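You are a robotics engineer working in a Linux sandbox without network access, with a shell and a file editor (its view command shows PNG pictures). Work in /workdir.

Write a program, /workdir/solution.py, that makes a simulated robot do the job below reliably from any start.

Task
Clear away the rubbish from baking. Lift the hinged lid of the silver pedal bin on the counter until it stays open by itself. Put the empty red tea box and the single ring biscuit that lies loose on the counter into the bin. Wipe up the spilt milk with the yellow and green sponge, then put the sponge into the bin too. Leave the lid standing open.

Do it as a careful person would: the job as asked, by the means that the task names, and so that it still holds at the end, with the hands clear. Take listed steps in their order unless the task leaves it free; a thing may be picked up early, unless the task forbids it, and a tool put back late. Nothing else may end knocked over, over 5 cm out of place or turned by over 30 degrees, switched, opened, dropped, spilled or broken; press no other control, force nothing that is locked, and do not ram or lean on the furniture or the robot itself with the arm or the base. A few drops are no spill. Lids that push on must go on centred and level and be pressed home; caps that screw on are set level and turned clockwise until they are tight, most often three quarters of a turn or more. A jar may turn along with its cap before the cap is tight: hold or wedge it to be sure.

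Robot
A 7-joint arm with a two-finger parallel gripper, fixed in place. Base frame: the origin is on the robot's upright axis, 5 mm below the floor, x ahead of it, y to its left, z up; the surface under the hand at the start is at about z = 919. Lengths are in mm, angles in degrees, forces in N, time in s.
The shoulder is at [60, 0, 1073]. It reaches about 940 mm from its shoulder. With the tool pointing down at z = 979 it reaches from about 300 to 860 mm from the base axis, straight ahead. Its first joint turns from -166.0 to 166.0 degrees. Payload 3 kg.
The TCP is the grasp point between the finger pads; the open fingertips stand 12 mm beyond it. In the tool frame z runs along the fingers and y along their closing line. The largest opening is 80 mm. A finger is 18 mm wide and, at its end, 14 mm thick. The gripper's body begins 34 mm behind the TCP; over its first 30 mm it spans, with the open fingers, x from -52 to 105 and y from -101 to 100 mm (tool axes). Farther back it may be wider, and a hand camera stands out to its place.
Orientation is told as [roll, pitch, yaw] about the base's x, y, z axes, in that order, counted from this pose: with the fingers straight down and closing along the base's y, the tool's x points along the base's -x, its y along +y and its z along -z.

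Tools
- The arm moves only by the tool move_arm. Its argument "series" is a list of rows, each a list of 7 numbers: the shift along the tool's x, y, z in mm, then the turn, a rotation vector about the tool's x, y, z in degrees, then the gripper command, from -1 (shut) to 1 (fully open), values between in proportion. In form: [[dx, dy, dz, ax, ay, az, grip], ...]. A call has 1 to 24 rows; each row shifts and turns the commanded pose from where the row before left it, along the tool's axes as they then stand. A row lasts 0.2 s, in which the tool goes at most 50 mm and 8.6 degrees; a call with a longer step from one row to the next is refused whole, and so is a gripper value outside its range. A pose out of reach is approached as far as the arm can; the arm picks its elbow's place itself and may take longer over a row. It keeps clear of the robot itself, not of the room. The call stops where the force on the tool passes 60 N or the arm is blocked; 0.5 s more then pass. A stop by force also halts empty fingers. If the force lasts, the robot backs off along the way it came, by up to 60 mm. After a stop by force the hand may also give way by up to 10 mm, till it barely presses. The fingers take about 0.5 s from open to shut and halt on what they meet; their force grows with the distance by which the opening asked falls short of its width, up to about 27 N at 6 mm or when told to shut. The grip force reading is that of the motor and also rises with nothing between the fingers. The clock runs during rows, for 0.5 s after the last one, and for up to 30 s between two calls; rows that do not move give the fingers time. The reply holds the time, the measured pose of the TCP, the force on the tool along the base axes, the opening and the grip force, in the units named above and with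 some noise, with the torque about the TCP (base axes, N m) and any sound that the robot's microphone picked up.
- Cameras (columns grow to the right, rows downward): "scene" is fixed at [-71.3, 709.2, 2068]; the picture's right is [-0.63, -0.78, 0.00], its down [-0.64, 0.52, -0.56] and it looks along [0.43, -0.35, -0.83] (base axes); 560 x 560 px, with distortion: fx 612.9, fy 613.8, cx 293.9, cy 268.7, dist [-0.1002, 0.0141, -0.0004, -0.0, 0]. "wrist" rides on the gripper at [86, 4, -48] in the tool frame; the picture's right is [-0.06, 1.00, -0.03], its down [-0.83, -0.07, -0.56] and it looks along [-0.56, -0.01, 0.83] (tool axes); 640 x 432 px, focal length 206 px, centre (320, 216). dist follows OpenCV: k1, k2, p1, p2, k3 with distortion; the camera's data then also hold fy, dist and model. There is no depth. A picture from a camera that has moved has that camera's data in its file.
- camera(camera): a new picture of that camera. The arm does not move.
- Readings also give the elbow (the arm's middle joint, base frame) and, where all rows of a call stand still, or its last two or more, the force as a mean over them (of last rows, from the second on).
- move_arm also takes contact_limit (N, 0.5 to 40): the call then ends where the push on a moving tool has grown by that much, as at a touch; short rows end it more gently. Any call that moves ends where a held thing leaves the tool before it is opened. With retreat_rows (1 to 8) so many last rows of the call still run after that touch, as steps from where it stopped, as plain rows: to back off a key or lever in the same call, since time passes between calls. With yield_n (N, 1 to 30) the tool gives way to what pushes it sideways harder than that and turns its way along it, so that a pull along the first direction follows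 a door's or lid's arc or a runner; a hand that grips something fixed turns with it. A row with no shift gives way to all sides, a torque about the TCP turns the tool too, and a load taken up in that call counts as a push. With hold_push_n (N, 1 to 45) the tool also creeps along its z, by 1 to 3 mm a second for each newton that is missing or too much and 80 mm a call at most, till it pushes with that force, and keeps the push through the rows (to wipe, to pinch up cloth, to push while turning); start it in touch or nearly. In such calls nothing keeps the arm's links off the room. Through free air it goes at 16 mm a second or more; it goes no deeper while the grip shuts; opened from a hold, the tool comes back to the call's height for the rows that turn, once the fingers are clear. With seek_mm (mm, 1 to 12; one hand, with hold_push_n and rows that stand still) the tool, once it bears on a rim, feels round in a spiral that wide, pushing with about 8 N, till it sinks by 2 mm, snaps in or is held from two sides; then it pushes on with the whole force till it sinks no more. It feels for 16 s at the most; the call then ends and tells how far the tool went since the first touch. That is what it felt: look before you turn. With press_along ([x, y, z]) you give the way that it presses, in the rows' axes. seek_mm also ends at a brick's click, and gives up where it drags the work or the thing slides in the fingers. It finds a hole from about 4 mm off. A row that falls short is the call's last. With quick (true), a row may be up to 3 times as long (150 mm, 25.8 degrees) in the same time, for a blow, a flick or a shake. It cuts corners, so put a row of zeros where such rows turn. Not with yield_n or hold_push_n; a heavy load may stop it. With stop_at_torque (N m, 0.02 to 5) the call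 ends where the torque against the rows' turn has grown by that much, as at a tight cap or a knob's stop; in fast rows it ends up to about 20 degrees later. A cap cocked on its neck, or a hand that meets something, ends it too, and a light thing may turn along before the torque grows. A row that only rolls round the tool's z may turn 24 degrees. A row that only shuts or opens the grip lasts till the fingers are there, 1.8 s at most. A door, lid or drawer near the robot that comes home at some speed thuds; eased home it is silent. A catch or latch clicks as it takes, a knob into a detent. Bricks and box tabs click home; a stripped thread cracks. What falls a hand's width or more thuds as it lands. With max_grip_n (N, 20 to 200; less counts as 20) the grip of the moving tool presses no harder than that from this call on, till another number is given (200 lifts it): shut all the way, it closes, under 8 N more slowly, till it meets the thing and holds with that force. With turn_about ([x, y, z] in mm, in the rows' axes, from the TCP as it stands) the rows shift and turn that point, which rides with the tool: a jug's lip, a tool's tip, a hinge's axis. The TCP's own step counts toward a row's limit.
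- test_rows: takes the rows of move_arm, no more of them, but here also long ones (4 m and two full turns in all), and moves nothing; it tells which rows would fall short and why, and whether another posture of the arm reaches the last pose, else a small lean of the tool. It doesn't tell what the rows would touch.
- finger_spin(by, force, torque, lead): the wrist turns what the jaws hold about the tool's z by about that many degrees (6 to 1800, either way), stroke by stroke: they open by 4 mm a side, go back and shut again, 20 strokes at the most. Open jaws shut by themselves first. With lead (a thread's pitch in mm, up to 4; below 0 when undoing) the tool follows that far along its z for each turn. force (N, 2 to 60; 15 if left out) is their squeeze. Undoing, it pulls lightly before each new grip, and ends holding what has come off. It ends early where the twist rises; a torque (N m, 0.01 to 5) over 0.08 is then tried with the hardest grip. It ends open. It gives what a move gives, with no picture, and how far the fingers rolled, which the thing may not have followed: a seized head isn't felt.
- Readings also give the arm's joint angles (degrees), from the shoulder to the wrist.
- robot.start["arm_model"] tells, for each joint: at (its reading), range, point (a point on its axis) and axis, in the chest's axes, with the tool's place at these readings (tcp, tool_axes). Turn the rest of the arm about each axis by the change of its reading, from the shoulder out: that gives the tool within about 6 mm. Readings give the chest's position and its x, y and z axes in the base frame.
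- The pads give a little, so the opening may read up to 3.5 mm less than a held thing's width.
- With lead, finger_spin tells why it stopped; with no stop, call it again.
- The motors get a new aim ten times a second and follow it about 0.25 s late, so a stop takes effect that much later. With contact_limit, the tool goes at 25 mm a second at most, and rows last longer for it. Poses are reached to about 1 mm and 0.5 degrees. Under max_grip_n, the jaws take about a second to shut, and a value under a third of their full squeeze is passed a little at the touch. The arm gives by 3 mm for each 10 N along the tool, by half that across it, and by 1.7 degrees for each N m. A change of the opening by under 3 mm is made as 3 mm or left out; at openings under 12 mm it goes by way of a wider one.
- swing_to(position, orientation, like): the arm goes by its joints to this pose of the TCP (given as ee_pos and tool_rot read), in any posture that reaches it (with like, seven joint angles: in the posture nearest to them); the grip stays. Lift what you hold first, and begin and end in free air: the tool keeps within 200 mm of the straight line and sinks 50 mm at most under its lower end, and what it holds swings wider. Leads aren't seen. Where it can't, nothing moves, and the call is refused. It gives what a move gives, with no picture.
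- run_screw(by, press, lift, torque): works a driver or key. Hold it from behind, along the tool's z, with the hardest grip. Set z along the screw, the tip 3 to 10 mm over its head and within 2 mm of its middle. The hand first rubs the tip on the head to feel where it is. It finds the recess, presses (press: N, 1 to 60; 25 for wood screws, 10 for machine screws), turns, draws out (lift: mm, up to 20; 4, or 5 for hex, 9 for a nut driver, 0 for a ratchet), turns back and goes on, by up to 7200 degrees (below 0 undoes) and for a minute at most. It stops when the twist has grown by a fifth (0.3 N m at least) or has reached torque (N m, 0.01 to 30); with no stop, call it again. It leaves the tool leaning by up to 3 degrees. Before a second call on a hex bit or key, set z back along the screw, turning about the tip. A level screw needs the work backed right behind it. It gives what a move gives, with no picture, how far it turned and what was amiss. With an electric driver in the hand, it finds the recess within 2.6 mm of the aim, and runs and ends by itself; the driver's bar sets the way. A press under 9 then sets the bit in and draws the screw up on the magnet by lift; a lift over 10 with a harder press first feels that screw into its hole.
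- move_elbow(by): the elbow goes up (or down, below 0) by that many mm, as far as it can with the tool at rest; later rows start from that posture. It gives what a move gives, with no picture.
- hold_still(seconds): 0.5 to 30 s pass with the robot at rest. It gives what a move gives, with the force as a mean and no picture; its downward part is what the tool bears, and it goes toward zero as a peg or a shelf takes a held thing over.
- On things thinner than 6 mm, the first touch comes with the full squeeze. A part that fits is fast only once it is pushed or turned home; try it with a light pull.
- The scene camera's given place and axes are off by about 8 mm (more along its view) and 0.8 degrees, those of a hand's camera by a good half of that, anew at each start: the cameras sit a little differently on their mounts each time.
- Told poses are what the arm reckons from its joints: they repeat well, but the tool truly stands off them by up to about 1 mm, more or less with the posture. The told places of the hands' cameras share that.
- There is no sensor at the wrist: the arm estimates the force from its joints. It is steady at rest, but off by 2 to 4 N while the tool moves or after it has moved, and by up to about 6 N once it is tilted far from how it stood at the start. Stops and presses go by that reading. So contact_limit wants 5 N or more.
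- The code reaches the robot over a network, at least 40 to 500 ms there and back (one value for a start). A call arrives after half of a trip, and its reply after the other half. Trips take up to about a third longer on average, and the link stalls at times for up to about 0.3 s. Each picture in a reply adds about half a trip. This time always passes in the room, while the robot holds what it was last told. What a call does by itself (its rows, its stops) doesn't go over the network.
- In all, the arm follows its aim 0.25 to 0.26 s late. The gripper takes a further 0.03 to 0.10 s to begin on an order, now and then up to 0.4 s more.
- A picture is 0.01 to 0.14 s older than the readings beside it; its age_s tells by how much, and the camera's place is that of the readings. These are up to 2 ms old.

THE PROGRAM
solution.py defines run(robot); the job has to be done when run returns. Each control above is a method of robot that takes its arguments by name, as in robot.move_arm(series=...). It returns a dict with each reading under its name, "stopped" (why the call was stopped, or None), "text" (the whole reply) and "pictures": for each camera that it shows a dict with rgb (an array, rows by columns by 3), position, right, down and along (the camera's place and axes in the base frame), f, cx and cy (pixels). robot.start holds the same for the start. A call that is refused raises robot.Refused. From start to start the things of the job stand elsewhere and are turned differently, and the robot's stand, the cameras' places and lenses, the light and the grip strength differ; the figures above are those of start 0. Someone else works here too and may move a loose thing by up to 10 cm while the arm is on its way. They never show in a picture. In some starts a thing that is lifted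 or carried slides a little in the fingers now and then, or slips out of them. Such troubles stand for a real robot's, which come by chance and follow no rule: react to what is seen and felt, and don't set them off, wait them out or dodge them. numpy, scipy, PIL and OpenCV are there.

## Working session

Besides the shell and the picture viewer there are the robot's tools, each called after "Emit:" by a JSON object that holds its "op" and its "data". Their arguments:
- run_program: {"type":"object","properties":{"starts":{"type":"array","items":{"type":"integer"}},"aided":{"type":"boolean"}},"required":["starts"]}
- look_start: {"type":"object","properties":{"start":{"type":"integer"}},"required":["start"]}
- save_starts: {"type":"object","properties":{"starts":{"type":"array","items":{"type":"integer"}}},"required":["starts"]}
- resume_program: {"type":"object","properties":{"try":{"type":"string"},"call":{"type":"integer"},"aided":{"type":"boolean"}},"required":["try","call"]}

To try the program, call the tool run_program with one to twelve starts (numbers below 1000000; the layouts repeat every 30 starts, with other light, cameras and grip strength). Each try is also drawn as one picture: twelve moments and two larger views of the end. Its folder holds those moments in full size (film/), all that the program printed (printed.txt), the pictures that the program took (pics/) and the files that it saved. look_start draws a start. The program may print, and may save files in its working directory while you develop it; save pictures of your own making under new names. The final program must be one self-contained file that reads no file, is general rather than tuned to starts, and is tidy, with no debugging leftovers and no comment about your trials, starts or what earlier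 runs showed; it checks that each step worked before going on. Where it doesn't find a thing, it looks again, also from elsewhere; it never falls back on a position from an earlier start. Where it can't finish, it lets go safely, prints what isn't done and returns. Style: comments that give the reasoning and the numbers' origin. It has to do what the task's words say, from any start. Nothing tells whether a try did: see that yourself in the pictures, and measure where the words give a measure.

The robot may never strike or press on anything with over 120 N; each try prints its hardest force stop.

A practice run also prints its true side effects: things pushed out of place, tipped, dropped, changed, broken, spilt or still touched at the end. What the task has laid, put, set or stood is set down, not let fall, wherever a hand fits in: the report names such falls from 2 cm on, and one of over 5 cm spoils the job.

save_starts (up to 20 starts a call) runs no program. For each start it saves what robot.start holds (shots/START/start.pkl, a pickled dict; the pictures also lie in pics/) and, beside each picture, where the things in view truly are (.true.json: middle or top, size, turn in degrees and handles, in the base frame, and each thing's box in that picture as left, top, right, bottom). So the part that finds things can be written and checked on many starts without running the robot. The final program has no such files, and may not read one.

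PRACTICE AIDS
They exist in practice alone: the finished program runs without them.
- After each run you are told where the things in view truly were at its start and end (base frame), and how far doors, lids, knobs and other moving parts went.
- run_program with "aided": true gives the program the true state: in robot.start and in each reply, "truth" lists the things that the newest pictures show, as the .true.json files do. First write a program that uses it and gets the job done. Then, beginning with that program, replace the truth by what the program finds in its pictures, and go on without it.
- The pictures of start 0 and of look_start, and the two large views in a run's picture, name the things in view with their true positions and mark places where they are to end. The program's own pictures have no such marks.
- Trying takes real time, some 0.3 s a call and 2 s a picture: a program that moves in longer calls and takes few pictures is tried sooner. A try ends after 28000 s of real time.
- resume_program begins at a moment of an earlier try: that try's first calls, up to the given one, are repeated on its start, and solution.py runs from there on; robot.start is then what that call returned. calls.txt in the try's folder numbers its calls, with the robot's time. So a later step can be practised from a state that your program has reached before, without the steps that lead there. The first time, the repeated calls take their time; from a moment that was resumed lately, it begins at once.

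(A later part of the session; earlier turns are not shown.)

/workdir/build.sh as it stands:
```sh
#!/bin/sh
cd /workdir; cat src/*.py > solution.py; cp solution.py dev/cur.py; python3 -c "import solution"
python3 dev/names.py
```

View /workdir/view/m.png

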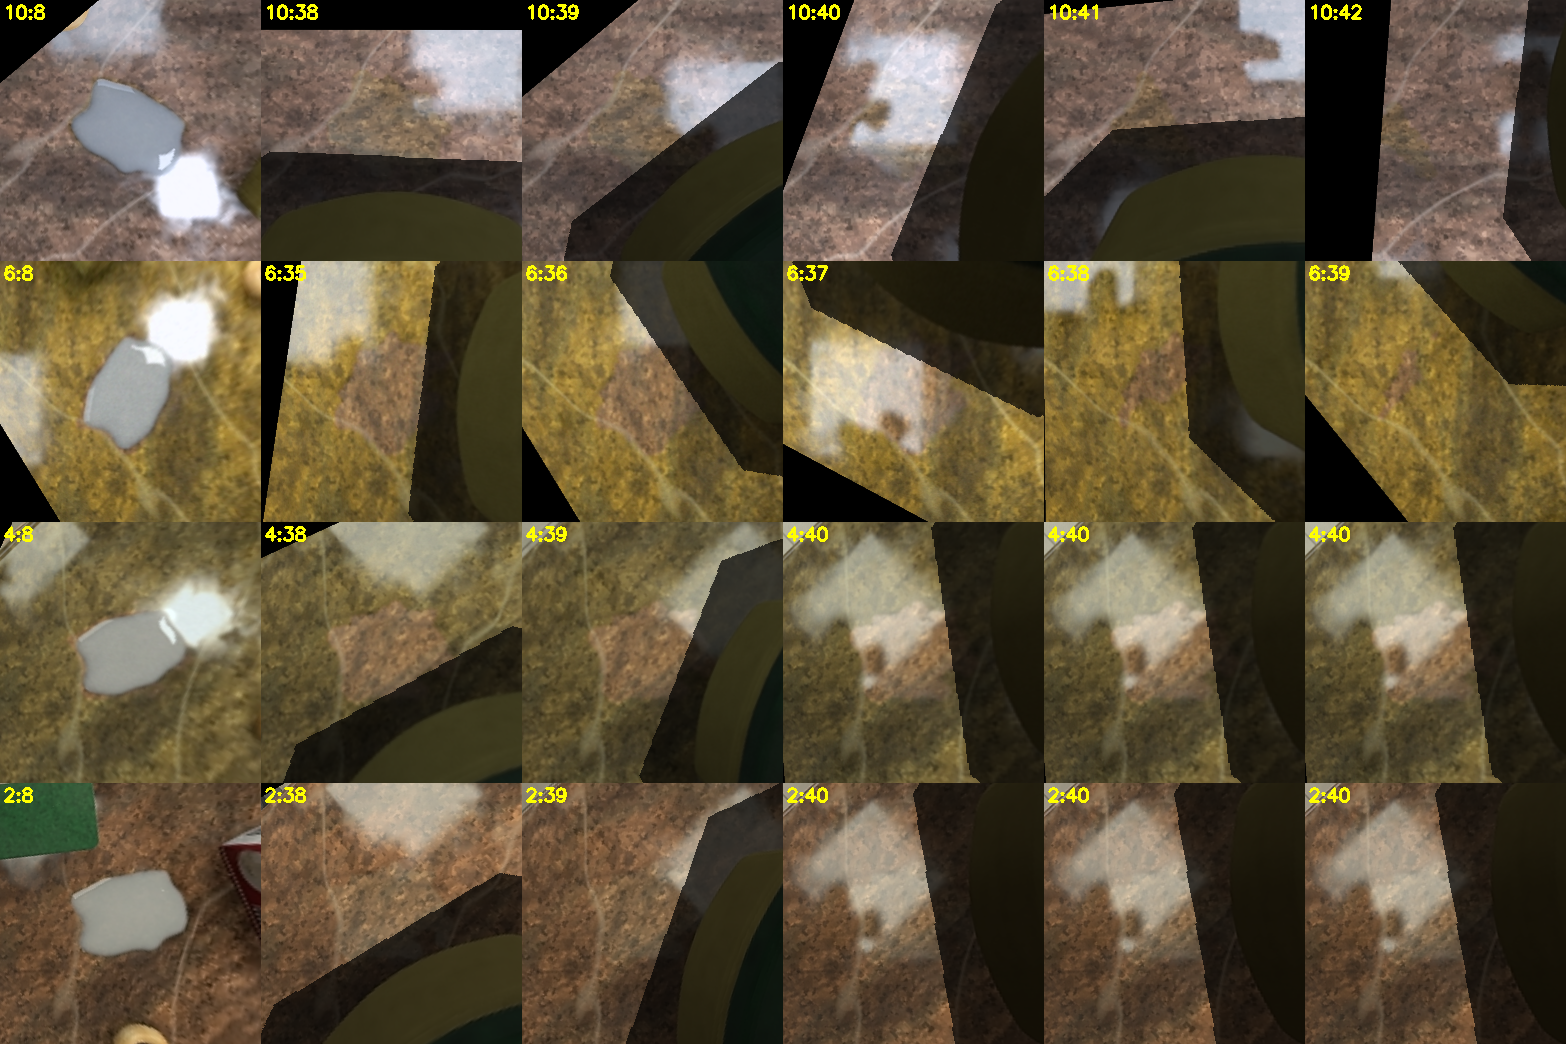

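```bash
cd /workdir && grep "324.3" runs/026_start10/calls.txt; cat > solution.py <<'E'
import cv2, numpy as np
def run(robot):
    ims=[]
    for k in range(5):
        ims.append(robot.camera(camera='wrist')['pictures']['wrist']['rgb'][20:200,230:410,::-1]); robot.hold_still(seconds=12)
    cv2.imwrite('dry.png',cv2.resize(np.hstack(ims).astype(np.uint8),None,fx=1.6,fy=1.6))
E
```

```text
140 324.3 s move_arm
```

Emit:
{"op": "resume_program", "data": {"try": "026_start10", "call": 140}}

```text
start 10: the program ran to its end; ended at 387 s after 10 calls; force stops 0; side effects: sponge is still touched; picture: runs/027_start10/film.png
truly, at the start (base frame, mm): pedal bin lid middle [173.0, 674.0, 1273.0], turned to -0.0 degrees (shut 0.0, open 94.0); ring biscuit middle [380.0, 369.0, 917.0], turned -64.0 degrees; pedal bin middle [173.0, 675.0, 1083.0], turned 1.0 degrees; tea box middle [772.0, 450.0, 948.0], turned 65.0 degrees; sponge middle [608.0, 558.0, 926.0]
truly, at the end (base frame, mm): pedal bin lid middle [170.0, 815.0, 1385.0], turned to 90.3 degrees (shut 0.0, open 94.0); ring biscuit middle [170.0, 685.0, 1079.0], turned -28.0 degrees; pedal bin middle [173.0, 675.0, 1083.0], turned 1.0 degrees; tea box middle [173.0, 677.0, 1003.0], turned 153.0 degrees; sponge middle [452.0, 496.0, 1105.0]; pedal middle [176.0, 525.0, 949.0], turned to -0.0 degrees (shut 0.0, open 6.0); glass mixing bowl middle [516.0, 787.0, 961.0], turned 34.0 degrees; small prep bowl middle [521.0, 790.0, 956.0], turned 34.0 degrees; deep prep bowl middle [521.0, 790.0, 951.0], turned 34.0 degrees
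truly, parts that move: pedal bin lid turns from 0 (shut) to 94 (open) degrees: -0 at the start, -0 to 90.3 on the way, 90.3 at the end; spice drawer slides from 0 (shut) to 380 (open) mm: 0 at the start, 0 to 0 on the way, 0 at the end; kitchen scale tare button slides from 0 (shut) to 2 (open) mm: -0 at the start, -0 to -0 on the way, -0 at the end; pedal turns from 0 (shut) to 6 (open) degrees: -0 at the start, -0 to -0 on the way, -0 at the end
```

```bash
cd /workdir && cp runs/027*/dry.png view/m.png; ./build.sh
```

```text
(no output)
```

View /workdir/view/m.png

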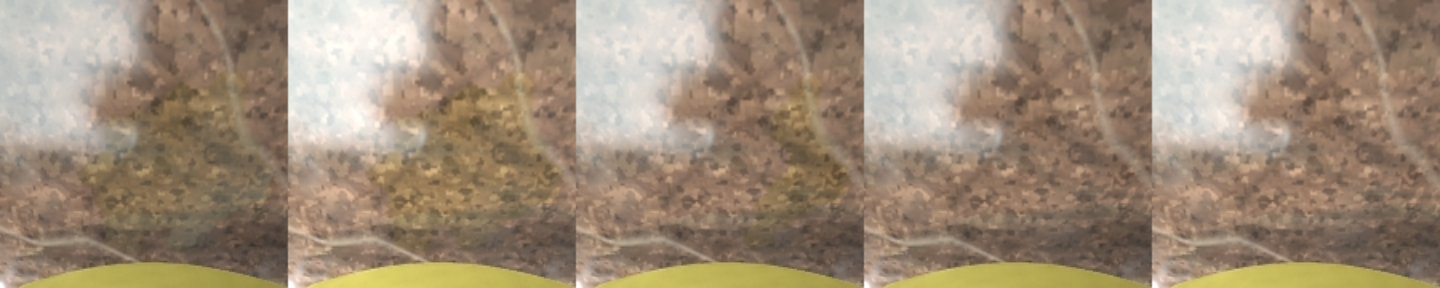

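```bash
cd /workdir && ls && wc -l src/*.py && cat src/10_base.py src/15_debug.py src/20_arm.py src/30_view.py
```

```text
build.sh
dev
pics
runs
shots
solution.py
src
start0
view
   93 src/10_base.py
   64 src/15_debug.py
  179 src/20_arm.py
  233 src/30_view.py
  150 src/40_bin.py
  380 src/45_things.py
  155 src/50_pilot.py
   62 src/60_grips.py
  499 src/70_job.py
    9 src/95_debug.py
 1824 total
import copy
import itertools
import time

import cv2
import numpy as np
from scipy import ndimage
from scipy.optimize import least_squares
from scipy.spatial.transform import Rotation

UP = np.array([0.0, 0.0, 1.0])
FLAT = np.array([1.0, 1.0, 0.0])
DOWN = np.diag([-1.0, 1.0, -1.0])   # the tool's axes at orientation [0, 0, 0]

# The robot, from its description.
NOMINAL_COUNTER = 919.0   # only a first guess: the height is measured
OPEN = 80.0               # widest opening
TIP = 12.0                # fingertips beyond the TCP
STAND_OFF = 75.0          # from here the hand comes straight in to a grip

# The bin, measured in pictures; heights are above the counter.
BIN_RADIUS = 123.5        # over the dark ring at the rim, and the lid
BIN_WALL = 120.0
BIN_INSIDE = 115.0
BIN_RIM = 347.0
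BIN_FLOOR = 24.0
HINGE = (126.0, 349.0)    # behind the middle, height
LID_TOP = 380.0
LID_STAYS = 76.0          # degrees from which the lid stands by itself
TAB = (124.0, 145.0, 37.0, 353.0)     # from, to (before the middle), half width, top
PEDAL = (127.0, 175.0, 47.0, 44.0)


class Trouble(Exception):
    """A step did not work; the message tells what was seen or felt."""


class Slipped(Trouble):
    """The thing in the hand is no longer there."""


# ----------------------------------------------------------------- geometry

def unit(v):
    v = np.asarray(v, float)
    return v / np.maximum(np.linalg.norm(v, axis=-1, keepdims=True), 1e-9)


def dot(a, b):
    return np.sum(a * b, axis=-1)


def flat_distance(a, b):
    return np.linalg.norm(np.asarray(a)[..., :2] - np.asarray(b)[..., :2], axis=-1)


def heading(degrees):
    a = np.radians(degrees)
    return np.stack([np.cos(a), np.sin(a), np.zeros_like(a)], axis=-1)


def bearing(v):
    return np.degrees(np.arctan2(v[..., 1], v[..., 0]))


def turn(axis, degrees):
    return Rotation.from_rotvec(unit(axis) * np.asarray(degrees)[..., None], degrees=True).as_matrix()


def turn_between(a, b):
    """Rotation vector, in degrees about the axes of a, that takes a to b."""
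    return Rotation.from_matrix(np.swapaxes(a, -1, -2) @ b).as_rotvec(degrees=True)


def angle_about(axis, a, b):
    return np.degrees(np.arctan2(dot(axis, np.cross(a, b)), dot(a, b)))


def attitude(yaw, lean=0.0, toward=None):
    """Tool axes: fingers down at this yaw, their tips then swung toward a bearing."""
    toward = yaw if toward is None else toward
    return turn(heading(toward - 90.0), lean) @ turn(UP, yaw) @ DOWN


def lattice(*axes):
    return np.array(list(itertools.product(*axes)), float)


def box_distance(half, *offsets):
    """Distance from a box of these half sizes, given the offsets from its middle."""
    beyond = [np.abs(offset) - size for offset, size in zip(offsets, half)]
    return np.sqrt(sum(np.maximum(b, 0) ** 2 for b in beyond)) + np.minimum(np.max(beyond, axis=0), 0)


import builtins
def LOG(*a):
    if __name__ == 'cur':
        builtins.print(*a)
    else:
        with open('log.txt', 'a') as f:
            builtins.print(*a, file=f)


def print(*a):
    LOG(*a)
    if __name__ != 'cur' and not a[0].startswith('done'):
        builtins.print(*a)


def DEBUG(*a):
    LOG('  #', *[np.round(x, 2).tolist() if isinstance(x, (np.ndarray, float, np.floating)) and np.asarray(x).dtype != np.float32 else (np.round(np.asarray(x, float), 2).tolist() if isinstance(x, (np.ndarray, np.floating)) else x) for x in a])



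def DEBUG_REPLY(reply):
    extra = [l[:110] for l in reply['text'].split('\n')[9:] if not l.startswith(('chest', 'joints all', 'elbow'))]
    if extra:
        LOG('  !', reply['time'], reply['ee_pos'], reply['gripper_width'], extra)


import pickle
TRUTH = {}
COUNT = [0]


def DEBUG_VIEW(pilot, reply, view):
    TRUTH.update({x['name']: x for x in reply.get('truth') or []})
    m = pilot.mount
    COUNT[0] += 1
    P = dict(reply['pictures']['wrist'])
    P.update(tcp=pilot.arm.place, R=pilot.arm.axes, width=pilot.arm.width, truth=dict(TRUTH), mount=(m.shift, m.twist, m.counter, m.white),
             load=pilot.load and vars(pilot.load), bin=pilot.room.bin and vars(pilot.room.bin), things={k: vars(v) for k, v in pilot.room.things.items()})
    pickle.dump(P, open(f'v{COUNT[0]:03d}.pkl', 'wb'))
    note = ''
    if pilot.load is not None:
        t = TRUTH.get({'biscuit': 'ring biscuit'}.get(pilot.load.name, pilot.load.name))
        if t:
            note = ('load off', ((np.array(t['centre']) - pilot.arm.place) @ pilot.arm.axes - pilot.load.centre).round(1).tolist(), t.get('tilt'), pilot.arm.width, pilot.arm.reply['grasp_force'])
    DEBUG(f'view {COUNT[0]}', pilot.arm.reply['time'], pilot.arm.reply['joint angles'], *note)


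def DEBUG_LOOK(pilot):
    pilot.look()


def DEBUG_THING(name, thing):
    t = TRUTH.get({'biscuit': 'ring biscuit'}.get(name, name))
    if t:
        DEBUG('ERR', name, *(['none; true', t['centre']] if thing is None else [thing.centre - t['centre'], thing.size - t['size'] if 'size' in t else '', thing.upright, t.get('tilt')]))


def DEBUG_BIN(b):
    t = TRUTH.get('pedal bin')
    if t:
        DEBUG('ERR bin', b.foot - [*t['centre'][:2], t['foot_top_z'][0]], (b.facing - t['yaw']) % 180 - 90)


# ------------------------------------------------------------------ the arm

class Body:
    """Reach and shape of the arm with its elbow on top, for many poses at once.

    The controller keeps the arm off itself but not off the room, so every way
    is first tried on this model.
    """

    def __init__(self, start):
        model = start["arm_model"]
        point, axis = np.array(model["point"]), np.array(model["axis"])
        self.shoulder = point[1] + start["chest position"]
        upper, fore = point[3] - point[1], point[4] - point[3]
        self.upper, self.fore = np.linalg.norm(upper), np.linalg.norm(fore)
        # Both links are cranked: they stand at an angle to their own axes.
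        self.upper_crank = angle_about(axis[3], axis[2], upper)
        self.fore_crank = angle_about(axis[3], fore, axis[4])
        hand = np.array(model["tcp"]) - point[5]
        self.hand_length = hand @ axis[6]
        self.hand_offset = np.linalg.norm(hand - self.hand_length * axis[6])
        self.range = np.array(model["range"])
        picture = start["pictures"]["wrist"]
        tcp, axes = pose_of(start)
        self.camera = axes.T @ (picture["position"] - tcp)
        # Balls (x, y, z, radius) in the tool frame: the palm, the flange with
        # its plug, the box on the palm's back, the camera and its stalk.
        self.hand = np.vstack([
            lattice([-8, 8], np.linspace(-89, 89, 9), [-46], [13]),
            lattice([-12, 12], np.linspace(-86, 86, 7), [-68, -90], [18]),
            lattice([0], [0], [-125, -165, -205, -245], [47]),
            [[0, -62, -122, 27], [-36, 0, -70, 24], [55, 0, -85, 18],
             [*(self.camera + [5, 0, -8]), 17]]])

    def _links(self, azimuth, lift, bend):
        """Elbow, wrist and forearm axis for angles of joints 1, 2 and 4."""
        def along(angle):
            angle = np.radians(angle)[:, None]
            return heading(azimuth) * np.sin(angle) + UP * np.cos(angle)
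        elbow = self.shoulder + self.upper * along(lift + self.upper_crank)
        wrist = elbow + self.fore * along(lift + bend - self.fore_crank)
        return elbow, wrist, along(lift + bend)

    def solve(self, places, axes):
        """Joint angles for tool poses, and the reserve (mm or degrees) to their limits."""
        pointing = axes[:, :, 2]
        flange = places - self.hand_length * pointing - self.shoulder
        forearm = unit(flange * FLAT) + UP * np.maximum(dot(pointing, unit(flange * FLAT)), 0)[:, None]
        # The wrist lies beside the tool's axis, on the side that the forearm
        # comes from; each depends on the other, so they are found in turns.
        for _ in range(10):
            side = unit(forearm - dot(forearm, pointing)[:, None] * pointing)
            wrist = flange - self.hand_offset * side
            span = np.linalg.norm(wrist, axis=1)
            cosine = (span ** 2 - self.upper ** 2 - self.fore ** 2) / (2 * self.upper * self.fore)
            fold = np.arccos(np.clip(cosine, -1, 1))
            rise = np.arctan2(self.fore * np.sin(fold), self.upper + self.fore * np.cos(fold))
            q1 = bearing(wrist)
            q2 = np.degrees(np.arccos(wrist[:, 2] / span) - rise) - self.upper_crank
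            q4 = np.degrees(fold) + self.upper_crank + self.fore_crank
            forearm = unit(0.3 * forearm + self._links(q1, q2, q4)[2])
        pitch_axis = unit(np.cross(forearm, pointing))
        q5 = angle_about(forearm, heading(q1 + 90), pitch_axis)
        q6 = angle_about(pitch_axis, forearm, pointing)
        middle = self.range[6].mean()
        q7 = (angle_about(pointing, pitch_axis, axes[:, :, 1]) - middle + 180) % 360 - 180 + middle
        q = np.stack([q1, q2, 0 * q1, q4, q5, q6, q7], axis=1)
        to_stop = np.minimum(q - self.range[:, 0], self.range[:, 1] - q)
        # Joint 4 is judged by the span instead: close to the base the arm
        # swings its elbow aside, down to a span of 185. A wrist straighter
        # than 12 degrees lets the elbow wander.
        reserve = np.min([np.delete(to_stop, 3, axis=1).min(axis=1) - 8, q6 - 12,
                          self.upper + self.fore - 6 - span, span - 185], axis=0)
        settled = np.abs(dot(pitch_axis, side)) < 0.02
        return q, np.where(settled, reserve, np.minimum(reserve, -1))

    def frames(self, q):
        """Tool places and axes, elbows, wrists and axes of joints 5 and 6."""
        def spin(v, axis, degrees):
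            return Rotation.from_rotvec(axis * degrees[:, None], degrees=True).apply(v)
        elbow, wrist, forearm = self._links(q[:, 0], q[:, 1], q[:, 3])
        pitch_axis = spin(heading(q[:, 0] + 90), forearm, q[:, 4])
        pointing = spin(forearm, pitch_axis, q[:, 5])
        closing = spin(pitch_axis, pointing, q[:, 6])
        places = wrist + self.hand_offset * np.cross(pointing, pitch_axis) + self.hand_length * pointing
        axes = np.stack([np.cross(closing, pointing), closing, pointing], axis=2)
        return places, axes, elbow, wrist, forearm, pitch_axis

    def balls(self, q):
        """Centres and radii of balls that cover elbow, forearm and hand."""
        places, axes, elbow, wrist, forearm, pitch_axis = self.frames(q)
        # (back from the wrist, out along joint 6, radius): the forearm passes
        # the wrist on one side and stands out 130 mm there.
        limb = np.array([[0, 0, 53], [0, 40, 54], [0, 82, 54], [50, 10, 50], [50, 70, 52],
                         [100, 10, 50], [100, 60, 52], [160, 35, 58], [220, 10, 60], [290, 0, 60]], float)
        on_limb = (wrist[:, None] - limb[:, :1] * forearm[:, None] + limb[:, 1:2] * pitch_axis[:, None])
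        on_hand = places[:, None] + np.einsum("nij,mj->nmi", axes, self.hand[:, :3])
        return (np.concatenate([elbow[:, None], on_limb, on_hand], axis=1),
                np.concatenate([[105], limb[:, 2], self.hand[:, 3]]))


def pose_of(reply):
    axes = Rotation.from_euler("xyz", reply["tool_rot"], degrees=True).as_matrix() @ DOWN
    return np.array(reply["ee_pos"], float), axes


def finger_balls(opening):
    """Balls over both fingers in the tool frame; they thicken toward the palm."""
    return np.array([[0, side * (opening / 2 + out), z, radius] for side in (-1, 1)
                     for out, z, radius in ((7, 2, 11), (12, -18, 14))], float)


def straight(start, goals, step, angle=8.0):
    """Poses along straight lines through the goals, at most step mm and angle apart."""
    poses = []
    place, axes = start
    for goal, goal_axes in goals:
        rotation = turn_between(axes, goal_axes)
        count = int(max(np.linalg.norm(goal - place) / step, np.linalg.norm(rotation) / angle)) + 1
        for share in np.arange(1, count + 1) / count:
            part = Rotation.from_rotvec(rotation * share, degrees=True).as_matrix()
            poses.append((place + (goal - place) * share, axes @ part))
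        place, axes = goal, goal_axes
    return poses


def stacked(poses):
    return np.array([p for p, _ in poses], float), np.array([a for _, a in poses])


class Arm:
    """Moves the robot through absolute poses and keeps its latest readings."""

    def __init__(self, robot):
        self.robot = robot
        self.opening = float(robot.start["gripper_width"])
        self._read(robot.start)

    def _read(self, reply):
        self.reply = reply
        self.place, self.axes = self.pose = pose_of(reply)
        self.width = reply["gripper_width"]

    def _send(self, rows, **options):
        grip = float(np.clip(2 * self.opening / OPEN - 1, -1, 1))
        self._read(self.robot.move_arm(series=[[*map(float, row), grip] for row in rows], **options))
        DEBUG_REPLY(self.reply)
        if "left the tool" in (self.reply["stopped"] or ""):
            raise Slipped("it slipped out of the fingers")

    def follow(self, goals, step=40.0, **options):
        """Go through the poses at step mm a row. False if stopped or short of them."""
        poses = [self.pose] + straight(self.pose, goals, step)
        rows = [[*axes.T @ (next_place - place), *turn_between(axes, next_axes)]
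                for (place, axes), (next_place, next_axes) in zip(poses, poses[1:])]
        for first in range(0, len(rows), 24):
            self._send(rows[first:first + 24], **options)
            # A row out of reach is no stop: only the pose tells of it.
            aim, _ = poses[min(first + 24, len(rows))]
            if self.reply["stopped"] or np.linalg.norm(self.place - aim) > 12:
                if not self.reply["stopped"]: DEBUG('SHORT', aim, self.place, self.reply['joint angles'], self.reply['text'][-300:])
                return False
        return True

    def move(self, goals, step=40.0, **options):
        if not self.follow(goals, step, **options):
            raise Trouble(f"the arm did not get there ({self.reply['stopped'] or 'out of reach'})")

    def jaws(self, opening):
        """Open or shut, with the gentlest grip that the jaws have."""
        self.opening = opening
        self._send([[0] * 6] * 2, max_grip_n=20)

    def raise_elbow(self, height):
        """Bring the elbow back on top, as the model has it; turning lets it drift aside."""
        missing = height - self.reply["elbow"][2]
        if missing > 3:
            self._read(self.robot.move_elbow(by=float(missing)))

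# ------------------------------------------------------------ the hand camera

class Mount:
    """How far the hand camera truly sits from its told place, and the counter's height.

    The counter's grain must fall on the same spots in all views; the shift,
    turn and height that make it so are found by least squares.
    """

    def __init__(self):
        self.shift, self.twist = np.zeros(3), np.zeros(3)
        self.counter = NOMINAL_COUNTER
        self.white = np.ones(3, np.float32)

    def balance(self, views):
        """Take the colour cast from the palest things in sight that are not burnt out."""
        colours = np.vstack([view.rgb[view.open > 0][::7] for view in views])
        colours = colours[colours.max(axis=1) < 250]
        palest = np.median(colours[colours.min(axis=1) >= np.percentile(colours.min(axis=1), 97)], axis=0)
        self.white = palest / palest.mean()

    def calibrate(self, views, centre, half):
        for reach in (30, 10):   # mm by which views may disagree before and after a first fit
            pairs = self._matches(views, Plan(centre, half, 2.5), int(reach / 2.5))
            if sum(len(pixels) for _, _, pixels, _ in pairs) < 60:
                raise Trouble("too little of the counter's grain is seen to measure its height")

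            def misfit(x):
                self.shift, self.twist, self.counter = x[:3], x[3:6], x[6]
                # As seen from 500 mm: a plane nearer the cameras is not to fit better for that alone.
                apart = np.concatenate([(a.onto(at_a, x[6]) - b.onto(at_b, x[6]))[:, :2].ravel()
                                        * 1000 / (a.place[2] + b.place[2] - 2 * x[6]) for a, b, at_a, at_b in pairs])
                # Far misses count less. The told place is good to about 4 mm and
                # half a degree, the counter's nominal height to about 10 mm.
                return np.concatenate([apart / (1 + (apart / 0.7) ** 2) ** 0.3,
                                       x[:3] / 4, x[3:6] / 0.5, [(x[6] - NOMINAL_COUNTER) / 10]])
            misfit(least_squares(misfit, [*self.shift, *self.twist, self.counter],
                                 x_scale=[4, 4, 4, 0.5, 0.5, 0.5, 4]).x)

    def _matches(self, views, plan, reach, half=12):
        maps = [view.grain(plan) for view in views]
        rim = half + reach
        whole = [ndimage.minimum_filter(seen, 2 * rim + 1, mode="constant") for _, seen in maps]
        pairs = []
        for i, j in itertools.combinations(range(len(views)), 2):
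            found = []
            for row, col in np.argwhere((whole[i] & whole[j])[::16, ::16]) * 16:
                patch = maps[i][0][row - half:row + half + 1, col - half:col + half + 1]
                window = maps[j][0][row - rim:row + rim + 1, col - rim:col + rim + 1]
                likeness = cv2.matchTemplate(window, patch, cv2.TM_CCOEFF_NORMED)
                _, best, _, (u, v) = cv2.minMaxLoc(likeness)
                if best < 0.55 or not (0 < u < 2 * reach and 0 < v < 2 * reach):
                    continue
                fine = peak_offset(likeness[v, u - 1:u + 2]), peak_offset(likeness[v - 1:v + 2, u])
                # An edge matches all along itself; grain matches in one place.
                likeness[max(v - 3, 0):v + 4, max(u - 3, 0):u + 4] = 0
                if likeness.max() < 0.75 * best:
                    found.append([col, row, col + u - reach + fine[0], row + v - reach + fine[1]])
            if len(found) >= 5:
                found = np.array(found)
                pairs.append((views[i], views[j], views[i].project(plan.place(found[:, :2], self.counter)),
                              views[j].project(plan.place(found[:, 2:], self.counter))))
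        return pairs


def peak_offset(three):
    """Top of the parabola through three samples, from the middle one."""
    return 0.5 * (three[0] - three[2]) / min(three[0] - 2 * three[1] + three[2], -1e-6)


def blur(image, sigma):
    return cv2.GaussianBlur(np.asarray(image, np.float32), (0, 0), sigma)


def sample(image, pixels):
    """Values of an image at (column, row) places in an array of any shape; 0 outside."""
    flat = np.asarray(pixels, np.float32).reshape(-1, 2)
    table = np.resize(flat, (len(flat) // 256 + 1, 256, 2))
    values = cv2.remap(image, table, None, cv2.INTER_LINEAR)
    return values.reshape(-1, *image.shape[2:])[:len(flat)].reshape(*np.shape(pixels)[:-1], *image.shape[2:])


class Plan:
    """A square grid seen from above: columns run along x, rows along y."""

    def __init__(self, centre, half, cell):
        self.cell = cell
        self.corner = np.asarray(centre, float)[:2] - half
        self.size = int(2 * half / cell) + 1

    def place(self, cells, z):
        xy = self.corner + np.asarray(cells, float) * self.cell
        return np.concatenate([xy, np.full(xy.shape[:-1] + (1,), z)], axis=-1)

    def cells(self, places):
        return (np.asarray(places)[..., :2] - self.corner) / self.cell

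    def places(self, z):
        return self.place(np.dstack(np.meshgrid(range(self.size), range(self.size))), z)


class View:
    """One picture of the hand camera, with the hand itself masked out."""

    def __init__(self, picture, mount, pose, opening):
        self.rgb = picture["rgb"].astype(np.float32)
        self.mount, self.pose = mount, pose
        self.told_place = np.array(picture["position"], float)
        told_axes = np.array([picture["right"], picture["down"], picture["along"]], float).T
        self.told_axes = Rotation.from_matrix(told_axes).as_matrix()
        self.focal, self.middle = picture["f"], np.array([picture["cx"], picture["cy"]])
        self.open = np.ones(self.rgb.shape[:2], np.float32)
        self._cache = {}
        place, axes = pose
        self.hide(place + lattice([-30, 25], [-105, 105], [-33]) @ axes.T)
        self.open[int(self.project(place + axes @ [-30, 0, -33])[1]):] = 0
        for side in (-1, 1):
            finger = np.vstack([lattice([-12, 12], [-3, 17], [TIP + 3]), lattice([-14, 14], [-3, 31], [-45])])
            self.hide(place + (finger + [0, opening / 2, 0]) * [1, side, 1] @ axes.T)

    @property
    def place(self):
        return self.told_place + self.told_axes @ self.mount.shift

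    @property
    def axes(self):
        return self.told_axes @ Rotation.from_rotvec(self.mount.twist, degrees=True).as_matrix()

    def project(self, places):
        seen = (places - self.place) @ self.axes
        return self.middle + self.focal * seen[..., :2] / np.maximum(seen[..., 2:], 1.0)

    def rays(self, pixels):
        xy = (np.asarray(pixels, float) - self.middle) / self.focal
        return np.concatenate([xy, np.ones(xy.shape[:-1] + (1,))], axis=-1) @ self.axes.T

    def onto(self, pixels, z):
        """Where the rays through these pixels meet the level plane at z."""
        rays, place = self.rays(pixels), self.place
        return place + rays * (z - place[2]) / np.minimum(rays[..., 2:], -1e-3)

    def outline(self, places):
        """Mask of the pixels that the convex body with these corners covers."""
        mask = np.zeros(self.open.shape, np.uint8)
        ahead = (places - self.place) @ self.axes[:, 2] > 5
        if ahead.sum() >= 3:
            cv2.fillConvexPoly(mask, cv2.convexHull(self.project(places[ahead]).round().astype(np.int32)), 1)
        return mask > 0

    def hide(self, places):
        self.open[self.outline(places)] = 0

    def without(self, *bodies):
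        """A copy of the view in which these convex bodies are masked out."""
        view = copy.copy(self)
        view.open = self.open.copy()
        for corners in bodies:
            view.hide(corners)
        return view

    def through(self, window):
        """A copy of the view that shows only what lies behind this window."""
        view = copy.copy(self)
        view.open = self.open * self.outline(window)
        return view

    def colours(self, pixels):
        return sample(self.rgb, pixels) / self.mount.white

    def tint(self, rule):
        """The picture rated from 0 to 1 by a colour rule."""
        if rule not in self._cache:
            self._cache[rule] = rule(blur(self.rgb, 0.7) / self.mount.white)
        return self._cache[rule]

    def from_above(self, plan, height=0.0):
        """The picture laid on a level plane, and where it shows that plane well."""
        places = plan.places(self.mount.counter + height)
        pixels = self.project(places)
        # Flatter than about 27 degrees, a pixel smears over too long a strip.
        steep = flat_distance(places, self.place) < 2 * (self.place[2] - places[..., 2])
        return self.colours(pixels), (sample(self.open, pixels) > 0.99) & steep

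    def grain(self, plan):
        """The counter's fine pattern from above, free of lighting and of strong edges."""
        rgb, seen = self.from_above(plan)
        shade = np.log(rgb.mean(axis=2) + 10)
        fine = blur(shade, 0.8) - blur(shade, 3)
        return fine / np.sqrt(blur(fine ** 2, 3) + 1e-4), seen

    def slopes(self, sigma):
        """Change of log colour along columns and along rows, per blur width."""
        if sigma not in self._cache:
            soft = np.log(blur(self.rgb, sigma) + 15)
            self._cache[sigma] = [cv2.Sobel(soft, -1, dx, 1 - dx) * (sigma + 0.7) / 8 for dx in (1, 0)]
        return self._cache[sigma]

    def edges(self, places, directions, sigma, hues=None):
        """For points on a model's edges: how clearly (0 to 1) the picture has an edge
        running that way there, and whether the point is in sight. Where hues (weights
        of red, green and blue) are not zero, that hue must lie to the edge's left."""
        pixels = self.project(places)
        run = unit(self.project(places + directions) - pixels).astype(np.float32)
        dx, dy = (sample(slope, pixels) for slope in self.slopes(sigma))
        across = dx * run[..., 1:] - dy * run[..., :1]
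        along = dx * run[..., :1] + dy * run[..., 1:]
        strength = np.linalg.norm(across, axis=-1) - 2 * np.linalg.norm(along, axis=-1)
        if hues is not None:
            strength = np.where(hues.any(axis=-1), dot(across, hues) - 2 * np.abs(dot(along, hues)), strength)
        strength = np.maximum(strength, 0)
        seen = sample(self.open, pixels)
        return seen * strength / (strength + 0.15), seen


def climb(score, start, steps, rounds):
    """Search uphill from start; score takes rows of parameters. Steps halve each round."""
    best, steps = np.array(start, float), np.array(steps, float)
    eye = np.eye(len(best))
    ways = [sign * row for row in eye for sign in (-2, -1, 1, 2)]
    ways += [a * eye[i] + b * eye[j] for i, j in itertools.combinations(range(len(best)), 2)
             for a in (-1, 1) for b in (-1, 1)]
    ways = np.array([0 * best] + ways)
    for _ in range(rounds):
        for _ in range(8):
            values = score(best + ways * steps)
            choice = int(np.argmax(values))
            best = best + ways[choice] * steps
            if choice == 0:
                break
        steps = steps / 2
    return best, values[choice]
```

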